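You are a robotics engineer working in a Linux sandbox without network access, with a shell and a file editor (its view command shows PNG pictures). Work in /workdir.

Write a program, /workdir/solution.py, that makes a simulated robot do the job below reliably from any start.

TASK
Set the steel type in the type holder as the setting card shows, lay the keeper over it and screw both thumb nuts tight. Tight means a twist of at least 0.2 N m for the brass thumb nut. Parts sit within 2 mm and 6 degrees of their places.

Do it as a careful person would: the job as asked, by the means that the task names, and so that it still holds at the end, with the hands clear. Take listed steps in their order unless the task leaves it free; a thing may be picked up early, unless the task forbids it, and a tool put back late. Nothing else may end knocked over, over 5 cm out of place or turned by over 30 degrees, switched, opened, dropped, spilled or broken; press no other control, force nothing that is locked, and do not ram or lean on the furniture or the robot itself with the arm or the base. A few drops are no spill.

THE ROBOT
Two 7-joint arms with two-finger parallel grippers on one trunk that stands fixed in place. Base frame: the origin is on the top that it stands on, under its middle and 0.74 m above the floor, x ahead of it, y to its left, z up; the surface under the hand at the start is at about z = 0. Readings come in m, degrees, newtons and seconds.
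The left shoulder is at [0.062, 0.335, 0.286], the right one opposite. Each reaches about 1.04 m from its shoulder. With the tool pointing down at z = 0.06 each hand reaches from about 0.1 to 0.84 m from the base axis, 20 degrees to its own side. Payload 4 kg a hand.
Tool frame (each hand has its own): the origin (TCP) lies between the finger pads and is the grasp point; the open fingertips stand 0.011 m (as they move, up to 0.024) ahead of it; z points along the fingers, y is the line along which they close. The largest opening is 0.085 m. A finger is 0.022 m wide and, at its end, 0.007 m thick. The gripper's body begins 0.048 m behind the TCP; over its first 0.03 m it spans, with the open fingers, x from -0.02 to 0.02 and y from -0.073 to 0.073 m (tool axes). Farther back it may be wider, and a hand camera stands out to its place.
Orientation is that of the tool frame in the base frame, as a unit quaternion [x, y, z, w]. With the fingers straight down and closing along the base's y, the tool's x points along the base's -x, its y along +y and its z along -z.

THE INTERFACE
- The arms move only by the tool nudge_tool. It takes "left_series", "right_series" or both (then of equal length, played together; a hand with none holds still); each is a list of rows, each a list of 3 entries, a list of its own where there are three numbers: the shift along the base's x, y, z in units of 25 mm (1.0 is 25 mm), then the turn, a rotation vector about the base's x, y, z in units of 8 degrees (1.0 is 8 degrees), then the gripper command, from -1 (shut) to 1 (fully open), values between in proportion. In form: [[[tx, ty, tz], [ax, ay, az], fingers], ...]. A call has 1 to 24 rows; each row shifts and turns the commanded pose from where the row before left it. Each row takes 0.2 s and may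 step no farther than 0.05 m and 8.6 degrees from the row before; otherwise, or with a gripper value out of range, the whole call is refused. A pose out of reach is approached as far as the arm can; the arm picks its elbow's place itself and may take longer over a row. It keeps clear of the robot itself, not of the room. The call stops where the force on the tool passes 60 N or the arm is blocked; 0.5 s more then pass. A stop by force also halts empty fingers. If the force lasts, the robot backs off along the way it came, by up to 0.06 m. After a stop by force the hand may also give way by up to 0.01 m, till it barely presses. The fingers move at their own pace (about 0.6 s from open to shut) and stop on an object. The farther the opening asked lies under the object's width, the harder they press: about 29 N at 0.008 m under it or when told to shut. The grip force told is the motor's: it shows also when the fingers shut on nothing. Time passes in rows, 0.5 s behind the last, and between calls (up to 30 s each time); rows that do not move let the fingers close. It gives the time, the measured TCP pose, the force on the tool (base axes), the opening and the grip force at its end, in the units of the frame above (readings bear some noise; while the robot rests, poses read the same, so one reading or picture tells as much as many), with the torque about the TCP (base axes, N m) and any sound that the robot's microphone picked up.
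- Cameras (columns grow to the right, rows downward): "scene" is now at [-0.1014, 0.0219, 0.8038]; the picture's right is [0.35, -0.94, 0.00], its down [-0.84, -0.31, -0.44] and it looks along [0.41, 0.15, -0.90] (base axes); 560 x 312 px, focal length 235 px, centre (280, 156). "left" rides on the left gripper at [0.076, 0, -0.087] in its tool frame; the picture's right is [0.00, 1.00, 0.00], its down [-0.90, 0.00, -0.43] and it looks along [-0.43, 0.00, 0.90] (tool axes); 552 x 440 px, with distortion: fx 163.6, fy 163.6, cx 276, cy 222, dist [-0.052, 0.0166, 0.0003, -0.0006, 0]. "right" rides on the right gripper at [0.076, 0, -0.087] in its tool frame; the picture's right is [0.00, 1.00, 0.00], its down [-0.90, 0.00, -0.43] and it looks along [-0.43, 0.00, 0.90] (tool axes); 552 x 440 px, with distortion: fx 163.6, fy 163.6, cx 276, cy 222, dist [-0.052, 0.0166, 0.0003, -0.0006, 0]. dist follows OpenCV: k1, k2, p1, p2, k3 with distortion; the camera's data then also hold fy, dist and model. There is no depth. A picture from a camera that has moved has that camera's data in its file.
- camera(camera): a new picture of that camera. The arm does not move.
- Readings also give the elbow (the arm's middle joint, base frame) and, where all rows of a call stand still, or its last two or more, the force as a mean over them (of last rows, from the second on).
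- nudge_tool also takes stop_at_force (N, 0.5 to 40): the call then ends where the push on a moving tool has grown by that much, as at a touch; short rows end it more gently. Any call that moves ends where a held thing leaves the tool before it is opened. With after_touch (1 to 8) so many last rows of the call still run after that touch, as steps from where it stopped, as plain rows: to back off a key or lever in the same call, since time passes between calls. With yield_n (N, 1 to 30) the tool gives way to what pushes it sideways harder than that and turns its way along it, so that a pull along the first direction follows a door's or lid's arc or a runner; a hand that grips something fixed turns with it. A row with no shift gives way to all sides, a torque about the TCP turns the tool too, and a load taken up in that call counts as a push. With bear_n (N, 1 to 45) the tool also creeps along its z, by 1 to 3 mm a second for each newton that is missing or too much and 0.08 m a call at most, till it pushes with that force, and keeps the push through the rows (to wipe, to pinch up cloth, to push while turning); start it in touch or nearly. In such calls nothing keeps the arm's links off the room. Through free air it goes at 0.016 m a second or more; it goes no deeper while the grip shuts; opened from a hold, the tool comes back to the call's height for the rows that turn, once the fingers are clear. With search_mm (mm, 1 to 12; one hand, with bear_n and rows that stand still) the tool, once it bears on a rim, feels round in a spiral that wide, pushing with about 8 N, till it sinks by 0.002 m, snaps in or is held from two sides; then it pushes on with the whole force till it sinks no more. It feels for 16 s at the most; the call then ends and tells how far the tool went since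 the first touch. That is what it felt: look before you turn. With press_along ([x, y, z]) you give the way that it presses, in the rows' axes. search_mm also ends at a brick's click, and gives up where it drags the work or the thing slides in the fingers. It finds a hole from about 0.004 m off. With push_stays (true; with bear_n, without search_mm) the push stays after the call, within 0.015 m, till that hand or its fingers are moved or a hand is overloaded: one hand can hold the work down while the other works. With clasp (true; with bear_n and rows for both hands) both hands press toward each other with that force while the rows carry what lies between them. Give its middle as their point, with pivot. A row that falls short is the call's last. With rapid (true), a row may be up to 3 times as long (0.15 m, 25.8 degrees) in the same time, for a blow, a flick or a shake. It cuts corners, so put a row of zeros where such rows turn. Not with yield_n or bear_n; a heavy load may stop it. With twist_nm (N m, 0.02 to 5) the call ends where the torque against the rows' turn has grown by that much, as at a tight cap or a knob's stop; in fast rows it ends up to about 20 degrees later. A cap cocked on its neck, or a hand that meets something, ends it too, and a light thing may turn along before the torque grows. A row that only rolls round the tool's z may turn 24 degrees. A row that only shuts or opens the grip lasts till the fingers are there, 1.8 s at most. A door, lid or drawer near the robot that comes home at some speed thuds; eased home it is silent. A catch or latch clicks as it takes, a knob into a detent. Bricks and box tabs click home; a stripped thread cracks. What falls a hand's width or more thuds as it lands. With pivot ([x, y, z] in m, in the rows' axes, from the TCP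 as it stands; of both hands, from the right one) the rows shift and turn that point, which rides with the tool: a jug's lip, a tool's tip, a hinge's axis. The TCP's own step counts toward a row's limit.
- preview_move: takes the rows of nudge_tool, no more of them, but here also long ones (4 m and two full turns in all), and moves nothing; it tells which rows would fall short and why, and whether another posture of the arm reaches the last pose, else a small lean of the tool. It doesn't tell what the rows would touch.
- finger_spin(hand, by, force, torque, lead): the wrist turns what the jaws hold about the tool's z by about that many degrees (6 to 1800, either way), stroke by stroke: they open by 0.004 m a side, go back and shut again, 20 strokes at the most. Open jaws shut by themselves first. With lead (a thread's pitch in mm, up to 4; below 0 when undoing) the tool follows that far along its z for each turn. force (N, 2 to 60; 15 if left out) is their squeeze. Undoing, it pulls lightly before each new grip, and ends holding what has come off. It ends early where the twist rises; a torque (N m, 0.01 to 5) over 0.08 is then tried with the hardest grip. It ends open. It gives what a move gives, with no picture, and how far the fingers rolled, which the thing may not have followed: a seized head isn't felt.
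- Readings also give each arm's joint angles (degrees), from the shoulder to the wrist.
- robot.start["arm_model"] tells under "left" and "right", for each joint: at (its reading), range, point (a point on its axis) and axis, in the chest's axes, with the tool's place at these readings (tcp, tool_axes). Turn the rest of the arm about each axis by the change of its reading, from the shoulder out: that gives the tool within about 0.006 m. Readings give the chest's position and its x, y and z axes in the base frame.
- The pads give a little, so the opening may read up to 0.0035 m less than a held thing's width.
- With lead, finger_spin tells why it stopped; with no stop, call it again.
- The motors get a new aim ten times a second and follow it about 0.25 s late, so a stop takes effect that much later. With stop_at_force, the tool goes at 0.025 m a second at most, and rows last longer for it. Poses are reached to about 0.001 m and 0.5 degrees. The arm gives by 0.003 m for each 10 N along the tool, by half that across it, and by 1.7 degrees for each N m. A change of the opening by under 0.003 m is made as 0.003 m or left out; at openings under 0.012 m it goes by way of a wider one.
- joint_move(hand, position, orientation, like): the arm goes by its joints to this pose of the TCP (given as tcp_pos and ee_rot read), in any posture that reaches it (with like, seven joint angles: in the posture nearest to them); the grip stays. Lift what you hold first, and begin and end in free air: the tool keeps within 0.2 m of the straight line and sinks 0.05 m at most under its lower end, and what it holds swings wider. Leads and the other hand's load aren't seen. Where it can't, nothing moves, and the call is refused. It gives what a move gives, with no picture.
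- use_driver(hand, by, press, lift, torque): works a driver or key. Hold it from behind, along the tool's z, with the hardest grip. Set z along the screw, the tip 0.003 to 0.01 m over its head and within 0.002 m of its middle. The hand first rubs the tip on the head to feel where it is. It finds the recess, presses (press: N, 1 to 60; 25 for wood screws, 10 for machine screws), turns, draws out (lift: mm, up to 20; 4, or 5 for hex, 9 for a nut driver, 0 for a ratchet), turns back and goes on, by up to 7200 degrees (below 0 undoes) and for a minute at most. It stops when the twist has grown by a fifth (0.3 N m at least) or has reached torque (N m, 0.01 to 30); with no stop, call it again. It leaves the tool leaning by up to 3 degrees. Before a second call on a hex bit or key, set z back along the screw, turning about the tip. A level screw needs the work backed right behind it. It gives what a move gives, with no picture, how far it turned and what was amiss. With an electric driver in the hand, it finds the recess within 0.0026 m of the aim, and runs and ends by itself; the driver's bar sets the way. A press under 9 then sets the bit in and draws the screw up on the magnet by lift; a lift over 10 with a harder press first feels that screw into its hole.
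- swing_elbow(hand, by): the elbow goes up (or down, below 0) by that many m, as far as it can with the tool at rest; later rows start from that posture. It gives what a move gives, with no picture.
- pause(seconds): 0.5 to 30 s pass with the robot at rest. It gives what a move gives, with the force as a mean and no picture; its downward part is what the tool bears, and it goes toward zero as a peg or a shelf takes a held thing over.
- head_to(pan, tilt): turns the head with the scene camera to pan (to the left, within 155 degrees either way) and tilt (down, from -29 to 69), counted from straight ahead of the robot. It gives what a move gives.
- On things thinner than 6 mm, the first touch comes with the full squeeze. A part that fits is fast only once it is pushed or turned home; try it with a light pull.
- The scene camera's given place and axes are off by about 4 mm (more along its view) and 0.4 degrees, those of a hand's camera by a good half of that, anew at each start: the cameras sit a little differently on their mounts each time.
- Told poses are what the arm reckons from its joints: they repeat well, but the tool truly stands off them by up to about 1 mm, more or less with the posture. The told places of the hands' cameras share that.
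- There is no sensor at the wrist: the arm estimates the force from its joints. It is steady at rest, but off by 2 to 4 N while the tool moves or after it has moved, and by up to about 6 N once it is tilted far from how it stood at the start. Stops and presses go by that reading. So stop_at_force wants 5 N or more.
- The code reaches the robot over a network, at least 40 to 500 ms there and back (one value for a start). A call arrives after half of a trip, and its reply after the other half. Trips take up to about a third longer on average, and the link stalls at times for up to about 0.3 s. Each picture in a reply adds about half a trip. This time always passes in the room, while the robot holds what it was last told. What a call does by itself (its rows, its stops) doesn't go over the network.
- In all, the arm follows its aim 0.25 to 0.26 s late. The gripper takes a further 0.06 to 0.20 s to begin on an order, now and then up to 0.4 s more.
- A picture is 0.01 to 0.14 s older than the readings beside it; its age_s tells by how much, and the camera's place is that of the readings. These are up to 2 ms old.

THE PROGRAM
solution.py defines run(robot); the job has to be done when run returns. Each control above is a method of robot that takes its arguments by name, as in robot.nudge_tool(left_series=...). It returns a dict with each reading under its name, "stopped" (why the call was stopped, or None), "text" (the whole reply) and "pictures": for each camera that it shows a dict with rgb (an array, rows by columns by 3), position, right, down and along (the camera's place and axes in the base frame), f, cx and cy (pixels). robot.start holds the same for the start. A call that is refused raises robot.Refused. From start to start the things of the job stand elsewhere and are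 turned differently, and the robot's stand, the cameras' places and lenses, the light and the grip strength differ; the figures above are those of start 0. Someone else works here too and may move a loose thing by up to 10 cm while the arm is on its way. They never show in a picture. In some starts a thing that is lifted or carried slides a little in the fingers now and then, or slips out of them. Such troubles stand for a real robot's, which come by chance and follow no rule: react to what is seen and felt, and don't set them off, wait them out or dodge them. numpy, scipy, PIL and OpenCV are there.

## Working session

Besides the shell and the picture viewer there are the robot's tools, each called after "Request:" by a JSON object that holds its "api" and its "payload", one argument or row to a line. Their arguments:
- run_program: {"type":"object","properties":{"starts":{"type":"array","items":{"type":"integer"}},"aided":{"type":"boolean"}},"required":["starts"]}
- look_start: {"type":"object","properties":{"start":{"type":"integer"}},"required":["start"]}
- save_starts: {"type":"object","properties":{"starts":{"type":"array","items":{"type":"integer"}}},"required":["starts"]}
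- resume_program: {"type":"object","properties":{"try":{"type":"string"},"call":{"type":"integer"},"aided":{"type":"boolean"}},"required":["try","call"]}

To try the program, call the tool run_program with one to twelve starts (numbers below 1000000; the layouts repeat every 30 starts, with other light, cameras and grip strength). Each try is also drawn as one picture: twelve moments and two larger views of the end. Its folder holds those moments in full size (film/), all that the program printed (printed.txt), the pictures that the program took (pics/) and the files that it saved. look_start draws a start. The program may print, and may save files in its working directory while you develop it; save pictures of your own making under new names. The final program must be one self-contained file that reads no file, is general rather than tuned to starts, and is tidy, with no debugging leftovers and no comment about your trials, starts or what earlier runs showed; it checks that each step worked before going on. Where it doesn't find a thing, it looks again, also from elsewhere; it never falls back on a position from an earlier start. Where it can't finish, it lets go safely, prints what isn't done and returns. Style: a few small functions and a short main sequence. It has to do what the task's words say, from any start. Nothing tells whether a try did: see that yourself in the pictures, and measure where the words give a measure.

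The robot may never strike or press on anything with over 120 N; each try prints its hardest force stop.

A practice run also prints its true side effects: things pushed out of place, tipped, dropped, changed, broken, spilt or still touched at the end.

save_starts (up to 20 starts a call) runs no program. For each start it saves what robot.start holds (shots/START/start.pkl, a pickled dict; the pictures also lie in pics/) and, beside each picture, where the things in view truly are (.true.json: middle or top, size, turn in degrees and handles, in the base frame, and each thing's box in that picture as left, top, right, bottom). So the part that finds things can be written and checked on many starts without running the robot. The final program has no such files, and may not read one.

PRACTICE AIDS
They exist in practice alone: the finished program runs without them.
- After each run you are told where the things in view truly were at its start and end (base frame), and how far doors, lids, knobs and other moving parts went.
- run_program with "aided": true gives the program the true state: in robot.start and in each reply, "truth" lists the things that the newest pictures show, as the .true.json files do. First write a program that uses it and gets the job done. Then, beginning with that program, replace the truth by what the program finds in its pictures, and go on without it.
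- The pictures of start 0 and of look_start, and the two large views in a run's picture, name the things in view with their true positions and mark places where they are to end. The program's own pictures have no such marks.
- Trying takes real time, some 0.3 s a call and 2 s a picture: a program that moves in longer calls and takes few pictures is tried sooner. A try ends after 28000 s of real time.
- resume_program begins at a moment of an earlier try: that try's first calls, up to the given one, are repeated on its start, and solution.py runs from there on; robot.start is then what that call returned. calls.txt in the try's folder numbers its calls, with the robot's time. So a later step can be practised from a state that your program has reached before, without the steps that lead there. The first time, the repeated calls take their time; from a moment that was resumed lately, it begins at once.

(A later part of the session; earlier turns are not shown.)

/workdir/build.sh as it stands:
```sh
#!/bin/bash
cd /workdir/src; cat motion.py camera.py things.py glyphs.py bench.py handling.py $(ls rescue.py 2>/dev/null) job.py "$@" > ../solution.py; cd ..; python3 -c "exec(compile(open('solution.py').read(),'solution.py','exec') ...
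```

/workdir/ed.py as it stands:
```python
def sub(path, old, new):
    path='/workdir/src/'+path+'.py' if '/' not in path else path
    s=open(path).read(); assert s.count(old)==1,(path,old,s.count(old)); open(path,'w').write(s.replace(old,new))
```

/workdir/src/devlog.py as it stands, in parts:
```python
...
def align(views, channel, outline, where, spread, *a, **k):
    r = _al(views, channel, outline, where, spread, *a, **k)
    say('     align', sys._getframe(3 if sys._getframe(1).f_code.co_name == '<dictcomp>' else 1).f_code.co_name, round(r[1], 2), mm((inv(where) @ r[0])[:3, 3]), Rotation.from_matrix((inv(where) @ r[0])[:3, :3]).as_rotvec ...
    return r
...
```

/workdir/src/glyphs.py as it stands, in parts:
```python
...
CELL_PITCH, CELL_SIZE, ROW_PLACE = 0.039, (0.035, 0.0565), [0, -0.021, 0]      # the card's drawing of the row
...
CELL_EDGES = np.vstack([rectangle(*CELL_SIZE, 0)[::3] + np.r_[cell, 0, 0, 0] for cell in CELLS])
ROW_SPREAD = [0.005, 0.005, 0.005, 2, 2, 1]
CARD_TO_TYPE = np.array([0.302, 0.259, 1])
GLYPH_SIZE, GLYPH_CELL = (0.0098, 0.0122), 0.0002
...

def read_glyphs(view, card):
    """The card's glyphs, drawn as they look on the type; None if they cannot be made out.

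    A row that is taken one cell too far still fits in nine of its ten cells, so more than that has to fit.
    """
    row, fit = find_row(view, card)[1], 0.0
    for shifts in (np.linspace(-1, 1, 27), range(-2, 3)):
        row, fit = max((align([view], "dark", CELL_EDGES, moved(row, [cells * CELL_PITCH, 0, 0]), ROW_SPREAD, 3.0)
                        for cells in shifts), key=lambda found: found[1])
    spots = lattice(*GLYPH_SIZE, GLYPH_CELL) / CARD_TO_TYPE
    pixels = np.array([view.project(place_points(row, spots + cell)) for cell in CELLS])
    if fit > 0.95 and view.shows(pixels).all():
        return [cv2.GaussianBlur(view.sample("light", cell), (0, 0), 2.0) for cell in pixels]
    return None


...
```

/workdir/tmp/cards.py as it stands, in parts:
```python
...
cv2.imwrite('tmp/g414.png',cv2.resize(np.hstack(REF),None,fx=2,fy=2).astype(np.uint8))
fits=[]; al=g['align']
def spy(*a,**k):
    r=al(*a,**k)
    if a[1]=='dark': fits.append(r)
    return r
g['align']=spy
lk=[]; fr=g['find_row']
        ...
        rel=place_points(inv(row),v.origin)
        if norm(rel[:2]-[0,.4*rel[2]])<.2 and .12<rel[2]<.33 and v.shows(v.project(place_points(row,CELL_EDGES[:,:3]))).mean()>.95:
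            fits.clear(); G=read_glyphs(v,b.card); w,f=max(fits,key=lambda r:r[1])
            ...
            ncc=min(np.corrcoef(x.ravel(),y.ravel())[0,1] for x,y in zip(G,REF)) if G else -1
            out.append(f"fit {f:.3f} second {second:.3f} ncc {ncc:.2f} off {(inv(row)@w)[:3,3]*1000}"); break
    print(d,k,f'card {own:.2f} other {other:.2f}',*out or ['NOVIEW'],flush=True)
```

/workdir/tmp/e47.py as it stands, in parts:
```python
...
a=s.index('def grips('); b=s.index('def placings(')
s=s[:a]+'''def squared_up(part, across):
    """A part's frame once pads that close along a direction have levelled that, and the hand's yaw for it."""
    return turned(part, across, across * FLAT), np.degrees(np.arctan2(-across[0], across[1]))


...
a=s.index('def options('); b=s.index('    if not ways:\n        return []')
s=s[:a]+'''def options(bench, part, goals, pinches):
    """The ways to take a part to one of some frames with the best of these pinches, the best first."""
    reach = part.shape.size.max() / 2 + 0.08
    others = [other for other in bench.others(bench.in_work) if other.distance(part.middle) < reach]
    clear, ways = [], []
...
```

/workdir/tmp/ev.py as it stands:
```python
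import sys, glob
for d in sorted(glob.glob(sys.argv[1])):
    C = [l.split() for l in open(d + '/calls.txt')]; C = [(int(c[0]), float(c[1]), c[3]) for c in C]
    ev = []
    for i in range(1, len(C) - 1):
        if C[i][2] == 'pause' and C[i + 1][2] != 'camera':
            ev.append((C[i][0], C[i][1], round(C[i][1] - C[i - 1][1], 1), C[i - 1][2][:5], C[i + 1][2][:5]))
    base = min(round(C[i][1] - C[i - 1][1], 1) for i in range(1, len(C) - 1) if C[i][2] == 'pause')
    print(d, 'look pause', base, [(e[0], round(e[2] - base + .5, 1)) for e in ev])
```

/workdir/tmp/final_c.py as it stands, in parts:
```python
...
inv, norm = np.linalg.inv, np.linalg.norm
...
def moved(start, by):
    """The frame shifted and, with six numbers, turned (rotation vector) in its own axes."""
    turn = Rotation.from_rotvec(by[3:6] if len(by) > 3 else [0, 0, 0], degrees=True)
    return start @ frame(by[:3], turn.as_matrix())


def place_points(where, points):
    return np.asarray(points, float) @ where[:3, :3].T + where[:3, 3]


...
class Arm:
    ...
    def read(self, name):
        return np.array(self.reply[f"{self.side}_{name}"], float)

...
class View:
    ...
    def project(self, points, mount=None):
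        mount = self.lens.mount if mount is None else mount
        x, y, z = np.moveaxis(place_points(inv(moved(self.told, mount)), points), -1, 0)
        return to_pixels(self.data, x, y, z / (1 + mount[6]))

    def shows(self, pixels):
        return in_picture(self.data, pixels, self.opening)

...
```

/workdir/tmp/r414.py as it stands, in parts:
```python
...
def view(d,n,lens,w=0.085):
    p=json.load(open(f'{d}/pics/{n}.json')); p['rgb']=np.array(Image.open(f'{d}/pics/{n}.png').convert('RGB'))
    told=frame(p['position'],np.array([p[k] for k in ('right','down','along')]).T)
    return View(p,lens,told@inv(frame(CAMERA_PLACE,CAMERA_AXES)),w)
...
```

View /workdir/tmp/far.png

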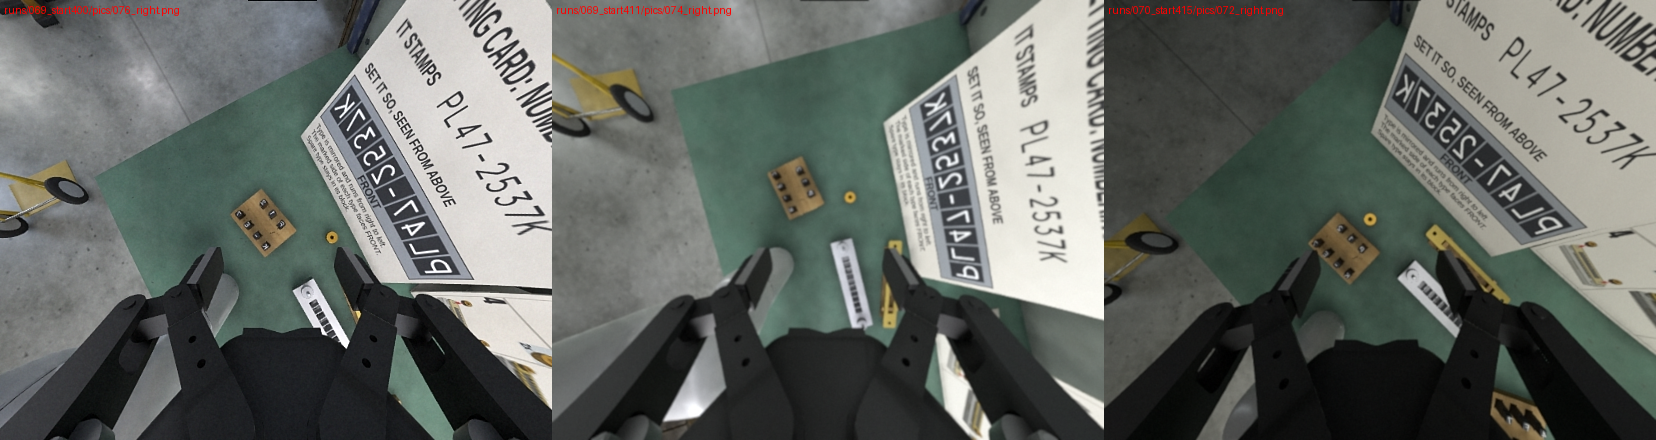

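```bash
cd /workdir && cat > tmp/e95.py <<'EOF'
from ed import sub
sub('glyphs', '''def read_glyphs(view, card):
''', '''def fit_row(view, guess):
    """The frame of the card's row near a guess, and the share of all its cells' edges that is seen to fit."""
    row, fit = align([view], "dark", CELL_EDGES, guess, [0.005, 0.005, 0.005, 2, 2, 1], 3.0)
    return row, fit * view.shows(view.project(place_points(row, CELL_EDGES[:, :3]))).mean()


def read_glyphs(view, card):
''')
sub('glyphs', '''        row, fit = max((align([view], "dark", CELL_EDGES, moved(row, [cells * CELL_PITCH, 0, 0]), ROW_SPREAD, 3.0)
                        for cells in shifts), key=lambda found: found[1])
''', '''        row, fit = max((fit_row(view, moved(row, [cells * CELL_PITCH, 0, 0])) for cells in shifts),
                       key=lambda found: found[1])
''')
sub('glyphs', '''ROW_SPREAD = [0.005, 0.005, 0.005, 2, 2, 1]
''', '')
EOF
./py tmp/e95.py; python3 - <<'EOF'
s=open('/workdir/tmp/cards.py').read()
s=s.replace("al=g['align']","al=g['fit_row']").replace("if a[1]=='dark': fits.append(r)","fits.append(r)").replace("g['align']=spy","g['fit_row']=spy")
s=s.replace("norm(rel[:2]-[0,.4*rel[2]])<.2 and .12<rel[2]<.33 and","norm(rel[:2]-[0,.4*rel[2]])<.2 and .12<rel[2] and").replace('''1000}"); break''','''1000} z {rel[2]:.2f}")\n            if G: break''').replace("*out or","*out[::-1] or")
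open('/workdir/tmp/cards.py','w').write(s)
EOF
for s in 0 1; do OMP_NUM_THREADS=1 OPENBLAS_NUM_THREADS=1 timeout 570 ./py tmp/cards.py $s > tmp/cards_$s.txt 2>&1 & done; wait; cat tmp/cards_[01].txt | grep -c fit; echo lowest fit; cat tmp/cards_[01].txt | grep fit | sort -k8 -n | head -8; echo highest second;  cat tmp/cards_[01].txt | grep fit | sort -k10 -n | tail -3; echo lowest ncc; cat tmp/cards_[01].txt | grep fit | sort -k12 -n | head -4;  grep -v fit tmp/cards_[01].txt | head -20; echo two views; grep -h "fit.*fit" tmp/cards_[01].txt
```

```text
117
lowest fit
runs/044_start136 2 card 0.44 other -0.03 fit 0.968 second 0.876 ncc 0.92 off [-1.305  0.816  9.61 ] z 0.36
runs/040_start128 2 card 0.59 other -0.07 fit 0.988 second 0.900 ncc 0.91 off [-1.736  1.56  -5.891] z 0.19 fit 0.992 second 0.900 ncc -1.00 off [-5.438 -1.39   1.758] z 0.37
runs/070_start413 2 card 0.52 other 0.06 fit 0.992 second 0.904 ncc 0.97 off [-6.038  0.348  1.524] z 0.37
runs/044_start140 2 card 0.53 other 0.07 fit 0.996 second 0.904 ncc 0.94 off [-5.359  4.589 -1.024] z 0.32
runs/027_start23 2 card 0.45 other 0.07 fit 1.000 second 0.904 ncc 0.99 off [-4.278 -3.726 -0.03 ] z 0.19
runs/029_start18 2 card 0.50 other -0.08 fit 1.000 second 0.904 ncc 0.95 off [-4.086 -2.914 -3.488] z 0.29
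runs/029_start19 2 card 0.45 other -0.01 fit 1.000 second 0.904 ncc 0.95 off [ 1.694 -5.686  1.455] z 0.36
runs/029_start20 2 card 0.56 other 0.08 fit 1.000 second 0.912 ncc 0.96 off [-2.607 -2.377  2.908] z 0.22
highest second
runs/069_start410 2 card 0.52 other 0.10 fit 1.000 second 0.928 ncc 0.99 off [-0.571 -0.816  1.218] z 0.31
runs/033_start11 2 card 0.51 other -0.07 fit 1.000 second 0.932 ncc 0.99 off [-2.389 -1.772  4.003] z 0.33
runs/064_start345 2 card 0.45 other -0.04 fit 1.000 second 0.952 ncc 0.99 off [-1.498 -1.651  4.524] z 0.36
lowest ncc
runs/040_start128 2 card 0.59 other -0.07 fit 0.988 second 0.900 ncc 0.91 off [-1.736  1.56  -5.891] z 0.19 fit 0.992 second 0.900 ncc -1.00 off [-5.438 -1.39   1.758] z 0.37
runs/044_start136 2 card 0.44 other -0.03 fit 0.968 second 0.876 ncc 0.92 off [-1.305  0.816  9.61 ] z 0.36
runs/040_start124 2 card 0.41 other -0.09 fit 1.000 second 0.904 ncc 0.94 off [-1.217  0.378  3.588] z 0.22
runs/044_start140 2 card 0.53 other 0.07 fit 0.996 second 0.904 ncc 0.94 off [-5.359  4.589 -1.024] z 0.32
tmp/cards_0.txt:runs/049_start212 NO STOCK
tmp/cards_0.txt:runs/037_start3 2 card 0.42 other 0.05 NOVIEW
tmp/cards_0.txt:runs/037_start1 2 card 0.35 other 0.05 NOVIEW
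tmp/cards_0.txt:runs/035_start4 2 card 0.39 other -0.08 NOVIEW
tmp/cards_0.txt:runs/035_start10 2 card 0.46 other -0.03 NOVIEW
tmp/cards_1.txt:runs/070_start405 2 card 0.45 other -0.03 NOVIEW
tmp/cards_1.txt:runs/037_start15 2 card 0.40 other -0.06 NOVIEW
tmp/cards_1.txt:runs/035_start6 2 card 0.52 other 0.06 NOVIEW
tmp/cards_1.txt:runs/035_start12 2 card 0.43 other -0.01 NOVIEW
two views
runs/069_start411 2 card 0.50 other -0.08 fit 1.000 second 0.908 ncc 0.95 off [ 0.413 -2.527  0.936] z 0.17 fit 0.920 second 0.844 ncc -1.00 off [ 1.921 -3.498  2.172] z 0.39
runs/053_start323 2 card 0.53 other 0.08 fit 1.000 second 0.916 ncc 0.99 off [ 0.103 -2.256  1.039] z 0.20 fit 0.980 second 0.904 ncc -1.00 off [ 0.596 -5.899  3.624] z 0.37
runs/053_start321 2 card 0.50 other -0.06 fit 1.000 second 0.912 ncc 0.99 off [1.949 6.144 4.287] z 0.18 fit 0.956 second 0.920 ncc -1.00 off [-0.451  5.842  4.783] z 0.39
runs/040_start128 2 card 0.59 other -0.07 fit 0.988 second 0.900 ncc 0.91 off [-1.736  1.56  -5.891] z 0.19 fit 0.992 second 0.900 ncc -1.00 off [-5.438 -1.39   1.758] z 0.37
```

```bash
cd /workdir && ./build.sh; awk 'length>120{print FILENAME": "FNR}' solution.py; cp solution.py tmp/final_d.py; cp -r src src_v11
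```

```text
1788 solution.py
```

Request:
{"api": "run_program", "payload": {
  "starts": [414,423,424,425,426,427,428,429,430,431,432,433]
}}

```text
start 414: the program ran to its end; ended at 2138 s after 743 calls; force stops 0; side effects: none; picture: runs/071_start414/film.png
truly, at the start (base frame, m): letter k type middle [0.158, 0.389, 0.025], turned -120.0 degrees; figure two type middle [0.25, 0.429, 0.025], turned -120.0 degrees; letter p type middle [0.218, 0.374, 0.025], turned -120.0 degrees; figure three type middle [0.198, -0.138, 0.025], turned -102.0 degrees; figure five type middle [0.191, -0.169, 0.025], turned -102.0 degrees; letter l type middle [0.184, -0.201, 0.025], turned -102.0 degrees; figure seven type middle [0.26, -0.135, 0.025], turned -102.0 degrees; figure four type middle [0.246, -0.198, 0.025], turned -102.0 degrees; type keeper middle [0.305, 0.146, 0.02], turned -86.0 degrees; brass thumb nut middle [0.309, 0.302, 0.008], turned -96.0 degrees; brass thumb nut middle [0.322, -0.051, 0.008], turned -62.0 degrees; type holder leaflet middle [0.493, -0.231, 0.133], turned -87.0 degrees; letter r type middle [0.204, -0.107, 0.025], turned -102.0 degrees; letter f type middle [0.253, -0.166, 0.025], turned -102.0 degrees; keeper rest middle [0.305, 0.146, 0.009], turned -86.0 degrees; setting card middle [0.494, 0.256, 0.133], turned -100.0 degrees
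truly, at the end (base frame, m): figure seven type middle [0.197, 0.185, 0.027], turned -91.0 degrees; dash type middle [0.196, 0.122, 0.027], turned -91.0 degrees; letter k type middle [0.197, 0.201, 0.027], turned -91.0 degrees; figure two type middle [0.197, 0.137, 0.027], turned -91.0 degrees; letter p type middle [0.196, 0.058, 0.027], turned -90.0 degrees; figure three type middle [0.197, 0.169, 0.027], turned -91.0 degrees; figure five type middle [0.197, 0.153, 0.027], turned -91.0 degrees; letter l type middle [0.196, 0.073, 0.027], turned -91.0 degrees; figure seven type middle [0.196, 0.106, 0.027], turned -91.0 degrees; type keeper middle [0.196, 0.13, 0.039], turned -91.0 degrees; brass thumb nut middle [0.198, 0.235, 0.049], turned -98.0 degrees; brass thumb nut middle [0.195, 0.023, 0.049], turned -46.0 degrees; outer plate middle [0.162, -0.807, 0.02], turned -90.0 degrees; push-on clip middle [0.217, -0.807, 0.019], turned -90.0 degrees; outer plate middle [0.272, -0.807, 0.02], turned -90.0 degrees; plate board middle [0.245, -0.86, 0.011], turned -90.0 degrees
A thumb nut is drawn as tight as the fingers can, but the twist reading does not confirm 0.25 N m.
A thumb nut is drawn as tight as the fingers can, but the twist reading does not confirm 0.25 N m.

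start 423: the program ran to its end; ended at 1770 s after 602 calls; force stops 0; side effects: none; picture: runs/071_start423/film.png
truly, at the start (base frame, m): figure seven type middle [0.116, 0.115, 0.025], turned -86.0 degrees; dash type middle [0.121, 0.052, 0.025], turned -86.0 degrees; letter k type middle [0.123, 0.02, 0.025], turned -86.0 degrees; figure two type middle [0.177, 0.103, 0.025], turned -86.0 degrees; letter p type middle [0.181, 0.04, 0.025], turned -86.0 degrees; figure three type middle [0.193, -0.494, 0.025], turned -88.0 degrees; figure seven type middle [0.252, -0.476, 0.025], turned -88.0 degrees; figure four type middle [0.254, -0.54, 0.025], turned -88.0 degrees; type keeper middle [0.279, -0.194, 0.02], turned -79.0 degrees; brass thumb nut middle [0.284, -0.019, 0.008], turned -111.0 degrees; brass thumb nut middle [0.321, -0.351, 0.008], turned -121.0 degrees; setting card middle [0.508, -0.058, 0.133], turned -101.0 degrees; type holder leaflet middle [0.491, -0.573, 0.133], turned -98.0 degrees; figure one type middle [0.179, 0.071, 0.025], turned -86.0 degrees; keeper rest middle [0.279, -0.194, 0.009], turned -79.0 degrees; type block middle [0.149, 0.07, 0.008], turned -86.0 degrees
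truly, at the end (base frame, m): figure seven type middle [0.195, -0.244, 0.027], turned -90.0 degrees; dash type middle [0.196, -0.228, 0.027], turned -90.0 degrees; letter k type middle [0.196, -0.148, 0.027], turned -90.0 degrees; figure two type middle [0.196, -0.212, 0.027], turned -90.0 degrees; letter p type middle [0.195, -0.292, 0.027], turned -90.0 degrees; figure three type middle [0.195, -0.18, 0.027], turned -91.0 degrees; figure five type middle [0.196, -0.196, 0.027], turned -90.0 degrees; letter l type middle [0.195, -0.277, 0.027], turned -90.0 degrees; figure seven type middle [0.196, -0.164, 0.027], turned -89.0 degrees; figure four type middle [0.195, -0.26, 0.027], turned -90.0 degrees; type keeper middle [0.196, -0.22, 0.039], turned -91.0 degrees; brass thumb nut middle [0.195, -0.326, 0.049], turned -1.0 degrees; brass thumb nut middle [0.196, -0.114, 0.049], turned -28.0 degrees; letter f type middle [0.253, -0.508, 0.025], turned -88.0 degrees; type block middle [0.223, -0.509, 0.008], turned -88.0 degrees; letter r type middle [0.192, -0.462, 0.025], turned -88.0 degrees
A thumb nut is drawn as tight as the fingers can, but the twist reading does not confirm 0.25 N m.
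A thumb nut is drawn as tight as the fingers can, but the twist reading does not confirm 0.25 N m.

start 424: the program ran to its end; ended at 2036 s after 719 calls; force stops 0; side effects: none; picture: runs/071_start424/film.png
truly, at the start (base frame, m): figure seven type middle [0.194, 0.456, 0.025], turned -69.0 degrees; dash type middle [0.217, 0.396, 0.025], turned -69.0 degrees; letter k type middle [0.229, 0.366, 0.025], turned -69.0 degrees; figure two type middle [0.256, 0.463, 0.025], turned -69.0 degrees; letter p type middle [0.279, 0.403, 0.025], turned -69.0 degrees; figure three type middle [0.149, -0.084, 0.025], turned -105.0 degrees; figure five type middle [0.141, -0.115, 0.025], turned -105.0 degrees; letter l type middle [0.133, -0.146, 0.025], turned -105.0 degrees; figure seven type middle [0.212, -0.084, 0.025], turned -105.0 degrees; figure four type middle [0.195, -0.146, 0.025], turned -105.0 degrees; type keeper middle [0.386, 0.159, 0.02], turned -87.0 degrees; brass thumb nut middle [0.305, 0.305, 0.008], turned -67.0 degrees; brass thumb nut middle [0.379, -0.081, 0.008], turned -97.0 degrees; keeper rest middle [0.386, 0.159, 0.009], turned -87.0 degrees; type holder middle [0.245, 0.13, 0.027], turned -90.0 degrees; letter f type middle [0.203, -0.115, 0.025], turned -105.0 degrees
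truly, at the end (base frame, m): figure seven type middle [0.247, 0.106, 0.027], turned -91.0 degrees; dash type middle [0.247, 0.122, 0.027], turned -90.0 degrees; letter k type middle [0.246, 0.202, 0.027], turned -89.0 degrees; figure two type middle [0.246, 0.138, 0.027], turned -90.0 degrees; letter p type middle [0.247, 0.058, 0.027], turned -89.0 degrees; figure three type middle [0.246, 0.17, 0.027], turned -90.0 degrees; figure five type middle [0.246, 0.154, 0.027], turned -90.0 degrees; letter l type middle [0.247, 0.074, 0.027], turned -89.0 degrees; figure seven type middle [0.246, 0.186, 0.027], turned -90.0 degrees; figure four type middle [0.247, 0.09, 0.027], turned -90.0 degrees; type keeper middle [0.247, 0.13, 0.039], turned -89.0 degrees; brass thumb nut middle [0.247, 0.024, 0.049], turned 25.0 degrees; brass thumb nut middle [0.246, 0.236, 0.049], turned -68.0 degrees; outer plate middle [0.212, -0.807, 0.02], turned -90.0 degrees; push-on clip middle [0.267, -0.807, 0.019], turned -90.0 degrees; outer plate middle [0.322, -0.807, 0.02], turned -90.0 degrees
A thumb nut is drawn as tight as the fingers can, but the twist reading does not confirm 0.25 N m.

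start 425: the program ran to its end; ended at 1818 s after 609 calls; force stops 0; side effects: none; picture: runs/071_start425/film.png
truly, at the start (base frame, m): figure seven type middle [0.205, 0.402, 0.025], turned -74.0 degrees; dash type middle [0.223, 0.34, 0.025], turned -74.0 degrees; letter k type middle [0.232, 0.31, 0.025], turned -74.0 degrees; figure two type middle [0.267, 0.403, 0.025], turned -74.0 degrees; letter p type middle [0.285, 0.342, 0.025], turned -74.0 degrees; figure three type middle [0.185, -0.129, 0.025], turned -126.0 degrees; figure five type middle [0.166, -0.155, 0.025], turned -126.0 degrees; letter l type middle [0.148, -0.181, 0.025], turned -126.0 degrees; figure seven type middle [0.243, -0.15, 0.025], turned -126.0 degrees; figure four type middle [0.206, -0.202, 0.025], turned -126.0 degrees; type keeper middle [0.343, 0.113, 0.02], turned -108.0 degrees; brass thumb nut middle [0.352, 0.297, 0.008], turned -90.0 degrees; brass thumb nut middle [0.341, -0.048, 0.008], turned -90.0 degrees; setting card middle [0.54, 0.279, 0.133], turned -86.0 degrees; keeper rest middle [0.343, 0.113, 0.009], turned -108.0 degrees; type holder middle [0.245, 0.13, 0.027], turned -90.0 degrees
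truly, at the end (base frame, m): figure seven type middle [0.244, 0.105, 0.027], turned -90.0 degrees; dash type middle [0.245, 0.121, 0.027], turned -90.0 degrees; letter k type middle [0.245, 0.201, 0.027], turned -90.0 degrees; figure two type middle [0.244, 0.138, 0.027], turned -90.0 degrees; letter p type middle [0.244, 0.057, 0.027], turned -90.0 degrees; figure five type middle [0.244, 0.154, 0.027], turned -90.0 degrees; letter l type middle [0.244, 0.074, 0.027], turned -90.0 degrees; figure seven type middle [0.245, 0.185, 0.027], turned -91.0 degrees; figure four type middle [0.244, 0.089, 0.027], turned -91.0 degrees; type keeper middle [0.244, 0.13, 0.039], turned -90.0 degrees; brass thumb nut middle [0.244, 0.024, 0.049], turned 27.0 degrees; brass thumb nut middle [0.245, 0.236, 0.049], turned -32.0 degrees; outer plate middle [0.212, -0.807, 0.02], turned -90.0 degrees; push-on clip middle [0.267, -0.807, 0.019], turned -90.0 degrees; outer plate middle [0.322, -0.807, 0.02], turned -90.0 degrees; inner plate middle [0.212, -0.913, 0.02], turned -90.0 degrees
A thumb nut is drawn as tight as the fingers can, but the twist reading does not confirm 0.25 N m.
A thumb nut is drawn as tight as the fingers can, but the twist reading does not confirm 0.25 N m.

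start 426: the program ran to its end; ended at 1988 s after 658 calls; force stops 0; side effects: none; picture: runs/071_start426/film.png
truly, at the start (base frame, m): figure seven type middle [0.184, 0.428, 0.025], turned -113.0 degrees; dash type middle [0.16, 0.369, 0.025], turned -113.0 degrees; letter k type middle [0.147, 0.34, 0.025], turned -113.0 degrees; figure two type middle [0.234, 0.39, 0.025], turned -113.0 degrees; letter p type middle [0.209, 0.331, 0.025], turned -113.0 degrees; figure three type middle [0.077, -0.108, 0.025], turned -86.0 degrees; figure five type middle [0.08, -0.14, 0.025], turned -86.0 degrees; letter l type middle [0.082, -0.172, 0.025], turned -86.0 degrees; figure seven type middle [0.136, -0.088, 0.025], turned -86.0 degrees; figure four type middle [0.141, -0.152, 0.025], turned -86.0 degrees; type keeper middle [0.324, 0.15, 0.02], turned -111.0 degrees; brass thumb nut middle [0.321, 0.334, 0.008], turned -88.0 degrees; brass thumb nut middle [0.372, -0.009, 0.008], turned -58.0 degrees; keeper rest middle [0.324, 0.15, 0.009], turned -111.0 degrees; type holder middle [0.195, 0.13, 0.027], turned -90.0 degrees; setting card middle [0.518, 0.302, 0.133], turned -93.0 degrees
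truly, at the end (base frame, m): figure seven type middle [0.193, 0.202, 0.027], turned -89.0 degrees; dash type middle [0.193, 0.138, 0.027], turned -89.0 degrees; letter k type middle [0.193, 0.218, 0.027], turned -89.0 degrees; figure two type middle [0.193, 0.154, 0.027], turned -89.0 degrees; letter p type middle [0.194, 0.074, 0.027], turned -89.0 degrees; figure five type middle [0.193, 0.17, 0.027], turned -88.0 degrees; letter l type middle [0.194, 0.09, 0.027], turned -90.0 degrees; figure seven type middle [0.194, 0.122, 0.027], turned -89.0 degrees; figure four type middle [0.194, 0.106, 0.027], turned -89.0 degrees; type keeper middle [0.194, 0.146, 0.039], turned -89.0 degrees; brass thumb nut middle [0.192, 0.252, 0.049], turned 32.0 degrees; brass thumb nut middle [0.194, 0.04, 0.049], turned -73.0 degrees; outer plate middle [0.162, -0.807, 0.02], turned -90.0 degrees; push-on clip middle [0.217, -0.807, 0.019], turned -90.0 degrees; outer plate middle [0.272, -0.807, 0.02], turned -90.0 degrees; plate board middle [0.245, -0.86, 0.011], turned -90.0 degrees

start 427: the program ran to its end; ended at 2087 s after 614 calls; force stops 0; side effects: none; picture: runs/071_start427/film.png
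truly, at the start (base frame, m): figure seven type middle [0.193, 0.466, 0.025], turned -87.0 degrees; dash type middle [0.196, 0.402, 0.025], turned -87.0 degrees; letter k type middle [0.198, 0.37, 0.025], turned -87.0 degrees; figure two type middle [0.254, 0.452, 0.025], turned -87.0 degrees; letter p type middle [0.257, 0.388, 0.025], turned -87.0 degrees; figure three type middle [0.18, -0.123, 0.025], turned -73.0 degrees; figure five type middle [0.189, -0.153, 0.025], turned -73.0 degrees; letter l type middle [0.199, -0.184, 0.025], turned -73.0 degrees; figure seven type middle [0.232, -0.089, 0.025], turned -73.0 degrees; figure four type middle [0.251, -0.15, 0.025], turned -73.0 degrees; type keeper middle [0.359, 0.116, 0.02], turned -80.0 degrees; brass thumb nut middle [0.303, 0.291, 0.008], turned -78.0 degrees; brass thumb nut middle [0.322, -0.093, 0.008], turned -57.0 degrees; type holder leaflet middle [0.514, -0.093, 0.133], turned -90.0 degrees; keeper rest middle [0.359, 0.116, 0.009], turned -80.0 degrees; setting card middle [0.526, 0.346, 0.133], turned -89.0 degrees
truly, at the end (base frame, m): figure seven type middle [0.245, 0.106, 0.027], turned -90.0 degrees; dash type middle [0.246, 0.122, 0.027], turned -90.0 degrees; letter k type middle [0.246, 0.202, 0.027], turned -90.0 degrees; figure two type middle [0.246, 0.138, 0.027], turned -90.0 degrees; letter p type middle [0.245, 0.058, 0.027], turned -90.0 degrees; figure three type middle [0.246, 0.17, 0.027], turned -90.0 degrees; figure five type middle [0.246, 0.154, 0.027], turned -90.0 degrees; letter l type middle [0.245, 0.074, 0.027], turned -90.0 degrees; figure seven type middle [0.246, 0.186, 0.027], turned -90.0 degrees; figure four type middle [0.245, 0.09, 0.027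], turned -90.0 degrees; type keeper middle [0.246, 0.129, 0.039], turned -90.0 degrees; brass thumb nut middle [0.246, 0.236, 0.049], turned -31.0 degrees; brass thumb nut middle [0.245, 0.024, 0.049], turned 73.0 degrees; outer plate middle [0.212, -0.807, 0.02], turned -90.0 degrees; push-on clip middle [0.267, -0.807, 0.019], turned -90.0 degrees; outer plate middle [0.322, -0.807, 0.02], turned -90.0 degrees
A thumb nut is drawn as tight as the fingers can, but the twist reading does not confirm 0.25 N m.
A thumb nut is drawn as tight as the fingers can, but the twist reading does not confirm 0.25 N m.

start 428: the program ran to its end; ended at 2523 s after 950 calls; force stops 0; side effects: none; picture: runs/071_start428/film.png
truly, at the start (base frame, m): figure seven type middle [0.219, 0.48, 0.025], turned -124.0 degrees; dash type middle [0.183, 0.427, 0.025], turned -124.0 degrees; letter k type middle [0.165, 0.4, 0.025], turned -124.0 degrees; figure two type middle [0.26, 0.433, 0.025], turned -124.0 degrees; letter p type middle [0.224, 0.38, 0.025], turned -124.0 degrees; figure three type middle [0.124, -0.095, 0.025], turned -85.0 degrees; figure five type middle [0.127, -0.127, 0.025], turned -85.0 degrees; letter l type middle [0.13, -0.159, 0.025], turned -85.0 degrees; figure seven type middle [0.182, -0.074, 0.025], turned -85.0 degrees; figure four type middle [0.188, -0.138, 0.025], turned -85.0 degrees; type keeper middle [0.344, 0.131, 0.02], turned -88.0 degrees; brass thumb nut middle [0.35, 0.332, 0.008], turned -123.0 degrees; brass thumb nut middle [0.394, -0.032, 0.008], turned -97.0 degrees; keeper rest middle [0.344, 0.131, 0.009], turned -88.0 degrees; type holder middle [0.245, 0.13, 0.027], turned -90.0 degrees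; type holder leaflet middle [0.554, -0.156, 0.133], turned -82.0 degrees
truly, at the end (base frame, m): figure seven type middle [0.248, 0.191, 0.027], turned -90.0 degrees; dash type middle [0.248, 0.127, 0.027], turned -90.0 degrees; letter k type middle [0.248, 0.207, 0.027], turned -90.0 degrees; figure two type middle [0.248, 0.143, 0.027], turned -90.0 degrees; letter p type middle [0.248, 0.063, 0.027], turned -90.0 degrees; figure three type middle [0.248, 0.175, 0.027], turned -90.0 degrees; figure five type middle [0.248, 0.159, 0.027], turned -90.0 degrees; letter l type middle [0.248, 0.079, 0.027], turned -90.0 degrees; figure seven type middle [0.248, 0.111, 0.027], turned -90.0 degrees; figure four type middle [0.248, 0.095, 0.027], turned -90.0 degrees; type keeper middle [0.248, 0.135, 0.039], turned -90.0 degrees; brass thumb nut middle [0.248, 0.029, 0.049], turned -124.0 degrees; brass thumb nut middle [0.248, 0.241, 0.049], turned -97.0 degrees; outer plate middle [0.212, -0.807, 0.02], turned -90.0 degrees; push-on clip middle [0.267, -0.807, 0.019], turned -90.0 degrees; outer plate middle [0.322, -0.807, 0.02], turned -90.0 degrees

start 429: the program ran to its end; ended at 2974 s after 997 calls; force stops 0; side effects: none; picture: runs/071_start429/film.png
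truly, at the start (base frame, m): figure seven type middle [0.185, 0.429, 0.025], turned -115.0 degrees; dash type middle [0.158, 0.371, 0.025], turned -115.0 degrees; letter k type middle [0.145, 0.342, 0.025], turned -115.0 degrees; figure two type middle [0.233, 0.389, 0.025], turned -115.0 degrees; letter p type middle [0.206, 0.331, 0.025], turned -115.0 degrees; figure three type middle [0.153, -0.156, 0.025], turned -77.0 degrees; figure five type middle [0.161, -0.187, 0.025], turned -77.0 degrees; letter l type middle [0.168, -0.218, 0.025], turned -77.0 degrees; figure seven type middle [0.208, -0.127, 0.025], turned -77.0 degrees; figure four type middle [0.223, -0.189, 0.025], turned -77.0 degrees; type keeper middle [0.282, 0.11, 0.02], turned -88.0 degrees; brass thumb nut middle [0.315, 0.349, 0.008], turned -56.0 degrees; brass thumb nut middle [0.298, -0.099, 0.008], turned -110.0 degrees; setting card middle [0.461, 0.331, 0.133], turned -88.0 degrees; type holder leaflet middle [0.512, -0.198, 0.133], turned -87.0 degrees; letter f type middle [0.215, -0.158, 0.025], turned -77.0 degrees
truly, at the end (base frame, m): figure seven type middle [0.195, 0.106, 0.027], turned -91.0 degrees; dash type middle [0.195, 0.122, 0.027], turned -91.0 degrees; figure two type middle [0.195, 0.138, 0.027], turned -91.0 degrees; letter p type middle [0.194, 0.058, 0.027], turned -91.0 degrees; letter l type middle [0.195, 0.074, 0.027], turned -91.0 degrees; figure four type middle [0.195, 0.09, 0.027], turned -91.0 degrees; type keeper middle [0.195, 0.13, 0.039], turned -91.0 degrees; brass thumb nut middle [0.11, -0.021, 0.008], turned 116.0 degrees; brass thumb nut middle [0.196, 0.236, 0.049], turned -21.0 degrees; letter r type middle [0.146, -0.125, 0.025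], turned -77.0 degrees; outer plate middle [0.162, -0.807, 0.02], turned -90.0 degrees; push-on clip middle [0.217, -0.807, 0.019], turned -90.0 degrees; outer plate middle [0.272, -0.807, 0.02], turned -90.0 degrees; type block middle [0.186, -0.164, 0.008], turned -77.0 degrees; plate board middle [0.245, -0.86, 0.011], turned -90.0 degrees; push-on clip middle [0.327, -0.807, 0.019], turned -90.0 degrees
A thumb nut is drawn as tight as the fingers can, but the twist reading does not confirm 0.25 N m.
A thumb nut is drawn as tight as the fingers can, but the twist reading does not confirm 0.25 N m.
Stopped: no clear way for the left hand. Not done: screwing the thumb nuts tight.
The hand could not be withdrawn: no clear way for the left hand.

start 430: the program ran to its end; ended at 1829 s after 618 calls; force stops 0; side effects: none; picture: runs/071_start430/film.png
truly, at the start (base frame, m): figure seven type middle [0.198, 0.467, 0.025], turned -80.0 degrees; dash type middle [0.209, 0.404, 0.025], turned -80.0 degrees; letter k type middle [0.215, 0.372, 0.025], turned -80.0 degrees; figure two type middle [0.26, 0.462, 0.025], turned -80.0 degrees; letter p type middle [0.271, 0.399, 0.025], turned -80.0 degrees; figure three type middle [0.214, -0.113, 0.025], turned -109.0 degrees; figure five type middle [0.204, -0.143, 0.025], turned -109.0 degrees; letter l type middle [0.193, -0.173, 0.025], turned -109.0 degrees; figure seven type middle [0.276, -0.117, 0.025], turned -109.0 degrees; figure four type middle [0.255, -0.178, 0.025], turned -109.0 degrees; type keeper middle [0.338, 0.142, 0.02], turned -99.0 degrees; brass thumb nut middle [0.363, 0.311, 0.008], turned -78.0 degrees; brass thumb nut middle [0.422, -0.002, 0.008],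 turned -95.0 degrees; setting card middle [0.516, 0.36, 0.133], turned -93.0 degrees; keeper rest middle [0.338, 0.142, 0.009], turned -99.0 degrees; type holder leaflet middle [0.582, -0.105, 0.133], turned -84.0 degrees
truly, at the end (base frame, m): figure seven type middle [0.244, 0.106, 0.027], turned -90.0 degrees; dash type middle [0.244, 0.122, 0.027], turned -91.0 degrees; letter k type middle [0.246, 0.202, 0.027], turned -90.0 degrees; figure two type middle [0.245, 0.138, 0.027], turned -91.0 degrees; letter p type middle [0.244, 0.058, 0.027], turned -91.0 degrees; figure three type middle [0.245, 0.17, 0.027], turned -91.0 degrees; figure five type middle [0.245, 0.154, 0.027], turned -91.0 degrees; letter l type middle [0.244, 0.074, 0.027], turned -91.0 degrees; figure seven type middle [0.245, 0.186, 0.027], turned -91.0 degrees; figure four type middle [0.244, 0.09, 0.027], turned -91.0 degrees; type keeper middle [0.245, 0.13, 0.039], turned -91.0 degrees; brass thumb nut middle [0.243, 0.024, 0.049], turned -90.0 degrees; brass thumb nut middle [0.246, 0.236, 0.049], turned -67.0 degrees; outer plate middle [0.212, -0.807, 0.02], turned -90.0 degrees; push-on clip middle [0.267, -0.807, 0.019], turned -90.0 degrees; outer plate middle [0.322, -0.807, 0.02], turned -90.0 degrees
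A thumb nut is drawn as tight as the fingers can, but the twist reading does not confirm 0.25 N m.

start 431: the program ran to its end; ended at 2113 s after 705 calls; force stops 0; side effects: none; picture: runs/071_start431/film.png
truly, at the start (base frame, m): figure seven type middle [0.216, 0.573, 0.025], turned -106.0 degrees; dash type middle [0.198, 0.512, 0.025], turned -106.0 degrees; letter k type middle [0.189, 0.481, 0.025], turned -106.0 degrees; figure two type middle [0.269, 0.541, 0.025], turned -106.0 degrees; letter p type middle [0.251, 0.48, 0.025], turned -106.0 degrees; figure three type middle [0.187, -0.005, 0.025], turned -108.0 degrees; figure five type middle [0.177, -0.035, 0.025], turned -108.0 degrees; letter l type middle [0.167, -0.066, 0.025], turned -108.0 degrees; figure seven type middle [0.249, -0.008, 0.025], turned -108.0 degrees; figure four type middle [0.229, -0.069, 0.025], turned -108.0 degrees; type keeper middle [0.328, 0.216, 0.02], turned -80.0 degrees; brass thumb nut middle [0.289, 0.388, 0.008], turned -56.0 degrees; brass thumb nut middle [0.325, 0.03, 0.008], turned -107.0 degrees; type holder leaflet middle [0.527, -0.122, 0.133], turned -96.0 degrees; figure one type middle [0.26, 0.51, 0.025], turned -106.0 degrees; letter e type middle [0.207, 0.542, 0.025], turned -106.0 degrees
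truly, at the end (base frame, m): figure seven type middle [0.245, 0.206, 0.027], turned -90.0 degrees; dash type middle [0.245, 0.222, 0.027], turned -90.0 degrees; figure two type middle [0.245, 0.237, 0.027], turned -90.0 degrees; letter p type middle [0.245, 0.158, 0.027], turned -90.0 degrees; figure three type middle [0.245, 0.27, 0.027], turned -90.0 degrees; letter l type middle [0.245, 0.174, 0.027], turned -90.0 degrees; figure seven type middle [0.245, 0.286, 0.027], turned -91.0 degrees; figure four type middle [0.245, 0.19, 0.027], turned -90.0 degrees; type keeper middle [0.245, 0.229, 0.039], turned -90.0 degrees; brass thumb nut middle [0.244, 0.124, 0.049], turned -25.0 degrees; brass thumb nut middle [0.246, 0.336, 0.049], turned -21.0 degrees; outer plate middle [0.212, -0.707, 0.02], turned -90.0 degrees; inner plate middle [0.212, -0.813, 0.02], turned -90.0 degrees; push-on clip middle [0.267, -0.707, 0.019], turned -90.0 degrees; inner plate middle [0.267, -0.813, 0.02], turned -90.0 degrees; plate board middle [0.295, -0.76, 0.011], turned -90.0 degrees
A thumb nut is drawn as tight as the fingers can, but the twist reading does not confirm 0.25 N m.

start 432: the program ran to its end; ended at 2082 s after 708 calls; force stops 0; side effects: none; picture: runs/071_start432/film.png
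truly, at the start (base frame, m): figure seven type middle [0.176, 0.42, 0.025], turned -55.0 degrees; dash type middle [0.212, 0.367, 0.025], turned -55.0 degrees; letter k type middle [0.231, 0.341, 0.025], turned -55.0 degrees; figure two type middle [0.234, 0.441, 0.025], turned -55.0 degrees; letter p type middle [0.271, 0.388, 0.025], turned -55.0 degrees; figure three type middle [0.158, -0.122, 0.025], turned -73.0 degrees; figure five type middle [0.167, -0.153, 0.025], turned -73.0 degrees; letter l type middle [0.176, -0.183, 0.025], turned -73.0 degrees; figure seven type middle [0.21, -0.089, 0.025], turned -73.0 degrees; figure four type middle [0.229, -0.151, 0.025], turned -73.0 degrees; type keeper middle [0.395, 0.151, 0.02], turned -103.0 degrees; brass thumb nut middle [0.305, 0.199, 0.008], turned -79.0 degrees; brass thumb nut middle [0.289, -0.115, 0.008], turned -89.0 degrees; setting card middle [0.592, 0.328, 0.133], turned -89.0 degrees; keeper rest middle [0.395, 0.151, 0.009], turned -103.0 degrees; letter f type middle [0.22, -0.12, 0.025], turned -73.0 degrees
truly, at the end (base frame, m): figure seven type middle [0.244, 0.106, 0.027], turned -91.0 degrees; dash type middle [0.244, 0.122, 0.027], turned -91.0 degrees; letter k type middle [0.245, 0.201, 0.027], turned -91.0 degrees; figure two type middle [0.244, 0.138, 0.027], turned -91.0 degrees; letter p type middle [0.243, 0.058, 0.027], turned -91.0 degrees; figure three type middle [0.245, 0.17, 0.027], turned -92.0 degrees; figure five type middle [0.244, 0.153, 0.027], turned -91.0 degrees; letter l type middle [0.244, 0.074, 0.027], turned -91.0 degrees; figure seven type middle [0.245, 0.185, 0.027], turned -91.0 degrees; figure four type middle [0.244, 0.09, 0.027], turned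 -90.0 degrees; type keeper middle [0.244, 0.129, 0.039], turned -91.0 degrees; brass thumb nut middle [0.245, 0.235, 0.049], turned 53.0 degrees; brass thumb nut middle [0.243, 0.024, 0.049], turned -104.0 degrees; outer plate middle [0.212, -0.807, 0.02], turned -90.0 degrees; push-on clip middle [0.267, -0.807, 0.019], turned -90.0 degrees; outer plate middle [0.322, -0.807, 0.02], turned -90.0 degrees
A thumb nut is drawn as tight as the fingers can, but the twist reading does not confirm 0.25 N m.

start 433: the program ran to its end; ended at 1837 s after 647 calls; force stops 0; side effects: none; picture: runs/071_start433/film.png
truly, at the start (base frame, m): figure seven type middle [0.252, 0.161, 0.025], turned -89.0 degrees; dash type middle [0.253, 0.097, 0.025], turned -89.0 degrees; letter k type middle [0.253, 0.065, 0.025], turned -89.0 degrees; figure two type middle [0.312, 0.146, 0.025], turned -89.0 degrees; letter p type middle [0.313, 0.082, 0.025], turned -89.0 degrees; figure three type middle [0.241, -0.39, 0.025], turned -92.0 degrees; figure five type middle [0.24, -0.422, 0.025], turned -92.0 degrees; letter l type middle [0.239, -0.454, 0.025], turned -92.0 degrees; figure seven type middle [0.302, -0.377, 0.025], turned -92.0 degrees; figure four type middle [0.3, -0.441, 0.025], turned -92.0 degrees; type keeper middle [0.364, -0.19, 0.02], turned -113.0 degrees; brass thumb nut middle [0.334, -0.031, 0.008], turned -107.0 degrees; brass thumb nut middle [0.363, -0.377, 0.008], turned -98.0 degrees; type holder leaflet middle [0.508, -0.555, 0.133], turned -86.0 degrees; setting card middle [0.56, -0.035, 0.133], turned -90.0 degrees; letter f type middle [0.301, -0.409, 0.025], turned -92.0 degrees
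truly, at the end (base frame, m): figure seven type middle [0.242, -0.193, 0.027], turned -92.0 degrees; dash type middle [0.242, -0.177, 0.027], turned -92.0 degrees; letter k type middle [0.245, -0.097, 0.027], turned -92.0 degrees; figure two type middle [0.243, -0.161, 0.027], turned -92.0 degrees; letter p type middle [0.24, -0.241, 0.027], turned -91.0 degrees; figure three type middle [0.244, -0.129, 0.027], turned -92.0 degrees; figure five type middle [0.243, -0.145, 0.027], turned -92.0 degrees; letter l type middle [0.241, -0.225, 0.027], turned -92.0 degrees; figure seven type middle [0.244, -0.113, 0.027], turned -91.0 degrees; figure four type middle [0.241, -0.209, 0.027], turned -91.0 degrees; type keeper middle [0.242, -0.169, 0.039], turned -91.0 degrees; brass thumb nut middle [0.239, -0.275, 0.049], turned -83.0 degrees; brass thumb nut middle [0.246, -0.063, 0.049], turned -35.0 degrees; type holder leaflet middle [0.508, -0.555, 0.133], turned -86.0 degrees
A thumb nut is drawn as tight as the fingers can, but the twist reading does not confirm 0.25 N m.
```

```bash
cd /workdir && python3 tmp/ev.py 'runs/071_start*' | cut -c1-330; cut -c1-170 runs/071_start429/calls.txt | sed -n 690,1000p | awk '{printf "%s:%s:%s ", $1, int($2), substr($4,1,5)}' | cut -c1-5200
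```

```text
runs/071_start414 look pause 1.2 [(517, 1.0), (654, 1.6), (739, 1.0)]
runs/071_start423 look pause 1.0 [(598, 1.0)]
runs/071_start424 look pause 1.1 [(561, 1.2), (715, 1.0)]
runs/071_start425 look pause 1.2 [(605, 1.1)]
runs/071_start426 look pause 1.1 [(171, 1.2), (653, 1.2)]
runs/071_start427 look pause 1.5 [(610, 1.1)]
runs/071_start428 look pause 1.1 [(195, 1.1), (290, 1.1), (572, 1.2), (946, 1.0)]
runs/071_start429 look pause 1.2 [(202, 1.0), (435, 1.0), (442, 1.0), (934, 1.0), (979, 2.8), (980, 10.9), (981, 11.0), (982, 11.5), (983, 11.0), (984, 11.2), (985, 11.2), (986, 10.8), (987, 11.0), (988, 11.2), (989, 11.0), (990, 11.8), (991, 11.5), (992, 11.3), (993, 10.8), (994, 12.1), (995, 12.1), (996, 11.2)]
runs/071_start430 look pause 1.1 [(614, 1.1)]
runs/071_start431 look pause 1.3 [(425, 1.0), (701, 1.0)]
runs/071_start432 look pause 1.2 [(506, 1.2), (612, 1.7), (704, 1.1)]
runs/071_start433 look pause 1.0 [(435, 1.5), (437, 1.6), (441, 1.2), (642, 1.0)]
690:991:nudge 691:992:pause 692:992:camer 693:993:nudge 694:993:previ 695:996:nudge 696:997:nudge 697:999:pause 698:999:camer 699:1000:nudge 700:1001:nudge 701:1002:nudge 702:1004:nudge 703:1005:nudge 704:1006:nudge 705:1007:previ 706:1009:nudge 707:1010:previ 708:1012:nudge 709:1014:pause 710:1014:camer 711:1014:previ 712:1016:nudge 713:1017:pause 714:1017:camer 715:1018:previ 716:1020:nudge 717:1021:nudge 718:1022:nudge 719:1023:nudge 720:1025:nudge 721:1027:nudge 722:1028:nudge 723:1030:pause 724:1030:camer 725:1031:nudge 726:1031:previ 727:1037:nudge 728:1041:nudge 729:1041:previ 730:1047:nudge 731:1052:nudge 732:1056:nudge 733:1057:nudge 734:1059:pause 735:1059:camer 736:1060:nudge 737:1062:nudge 738:1063:nudge 739:1064:nudge 740:1065:nudge 741:1067:nudge 742:1067:previ 743:1070:nudge 744:1070:previ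 745:1071:nudge 746:1073:pause 747:1073:camer 748:1073:previ 749:1074:nudge 750:1076:pause 751:1076:camer 752:1076:previ 753:1078:nudge 754:1079:nudge 755:1080:nudge 756:1081:nudge 757:1082:nudge 758:1084:nudge 759:1086:nudge 760:1087:nudge 761:1089:pause 762:1089:camer 763:1090:nudge 764:1090:previ 765:1094:nudge 766:1095:pause 767:1096:camer 768:1096:previ 769:1098:nudge 770:1099:pause 771:1100:camer 772:1101:nudge 773:1101:previ 774:1104:nudge 775:1105:nudge 776:1107:pause 777:1107:camer 778:1108:nudge 779:1109:nudge 780:1110:nudge 781:1111:nudge 782:1112:nudge 783:1114:nudge 784:1115:nudge 785:1115:previ 786:1117:nudge 787:1118:previ 788:1119:nudge 789:1120:pause 790:1121:camer 791:1121:previ 792:1122:nudge 793:1124:pause 794:1124:camer 795:1124:previ 796:1126:nudge 797:1127:nudge 798:1128:nudge 799:1129:nudge 800:1133:nudge 801:1134:nudge 802:1135:nudge 803:1137:nudge 804:1137:previ 805:1140:nudge 806:1142:pause 807:1142:camer 808:1144:nudge 809:1144:previ 810:1147:nudge 811:1148:pause 812:1149:camer 813:1150:nudge 814:1150:previ 815:1152:nudge 816:1154:nudge 817:1155:pause 818:1155:camer 819:1156:nudge 820:1157:nudge 821:1159:nudge 822:1159:nudge 823:1161:nudge 824:1163:nudge 825:1164:previ 826:1169:nudge 827:1169:previ 828:1171:nudge 829:1172:pause 830:1172:camer 831:1173:previ 832:1174:nudge 833:1176:pause 834:1176:camer 835:1176:previ 836:1178:nudge 837:1180:nudge 838:1181:nudge 839:1182:nudge 840:1184:nudge 841:1185:nudge 842:1250:finge 843:1322:finge 844:1360:finge 845:1371:finge 846:1383:finge 847:1421:finge 848:1422:nudge 849:1462:finge 850:1463:nudge 851:1502:finge 852:1503:nudge 853:1544:finge 854:1545:nudge 855:1584:finge 856:1585:nudge 857:1624:finge 858:1625:nudge 859:1665:finge 860:1666:nudge 861:1706:finge 862:1707:nudge 863:1719:finge 864:1733:finge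 865:1744:finge 866:1756:finge 867:1757:nudge 868:1757:previ 869:1761:nudge 870:1762:pause 871:1763:camer 872:1764:nudge 873:1764:previ 874:1770:nudge 875:1775:nudge 876:1777:swing 877:1777:previ 878:1781:nudge 879:1783:nudge 880:1784:pause 881:1784:camer 882:1785:nudge 883:1786:nudge 884:1788:nudge 885:1789:nudge 886:1790:nudge 887:1792:nudge 888:1792:previ 889:1796:nudge 890:1797:previ 891:1799:nudge 892:1800:pause 893:1800:camer 894:1801:previ 895:1803:nudge 896:1804:pause 897:1804:camer 898:1805:previ 899:1806:nudge 900:1808:nudge 901:1809:nudge 902:1811:nudge 903:1812:nudge 904:1814:nudge 905:1815:nudge 906:1880:finge 907:1952:finge 908:1989:finge 909:2000:finge 910:2012:finge 911:2043:finge 912:2043:nudge 913:2082:finge 914:2083:nudge 915:2121:finge 916:2122:nudge 917:2158:finge 918:2159:nudge 919:2196:finge 920:2197:nudge 921:2234:finge 922:2235:nudge 923:2273:finge 924:2274:nudge 925:2309:finge 926:2310:nudge 927:2330:finge 928:2343:finge 929:2418:finge 930:2488:finge 931:2560:finge 932:2633:finge 933:2688:finge 934:2689:pause 935:2691:nudge 936:2691:previ 937:2695:nudge 938:2696:previ 939:2697:nudge 940:2698:nudge 941:2699:nudge 942:2700:nudge 943:2702:nudge 944:2703:nudge 945:2704:nudge 946:2706:nudge 947:2707:nudge 948:2707:previ 949:2710:nudge 950:2711:pause 951:2711:camer 952:2712:previ 953:2715:nudge 954:2716:pause 955:2717:camer 956:2717:previ 957:2719:nudge 958:2720:pause 959:2720:camer 960:2722:nudge 961:2722:previ 962:2724:nudge 963:2725:pause 964:2725:camer 965:2726:previ 966:2729:nudge 967:2730:pause 968:2731:camer 969:2731:previ 970:2736:nudge 971:2737:pause 972:2737:camer 973:2738:nudge 974:2738:previ 975:2744:nudge 976:2745:pause 977:2745:camer 978:2755:nudge 979:2758:pause 980:2770:pause 981:2782:pause 982:2794:pause 983:2806:pause 984:2817:pause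 985:2829:pause 986:2841:pause 987:2853:pause 988:2864:pause 989:2876:pause 990:2889:pause 991:2901:pause 992:2913:pause 993:2924:pause 994:2937:pause 995:2950:pause 996:2962:pause 997:2974:pause 
```

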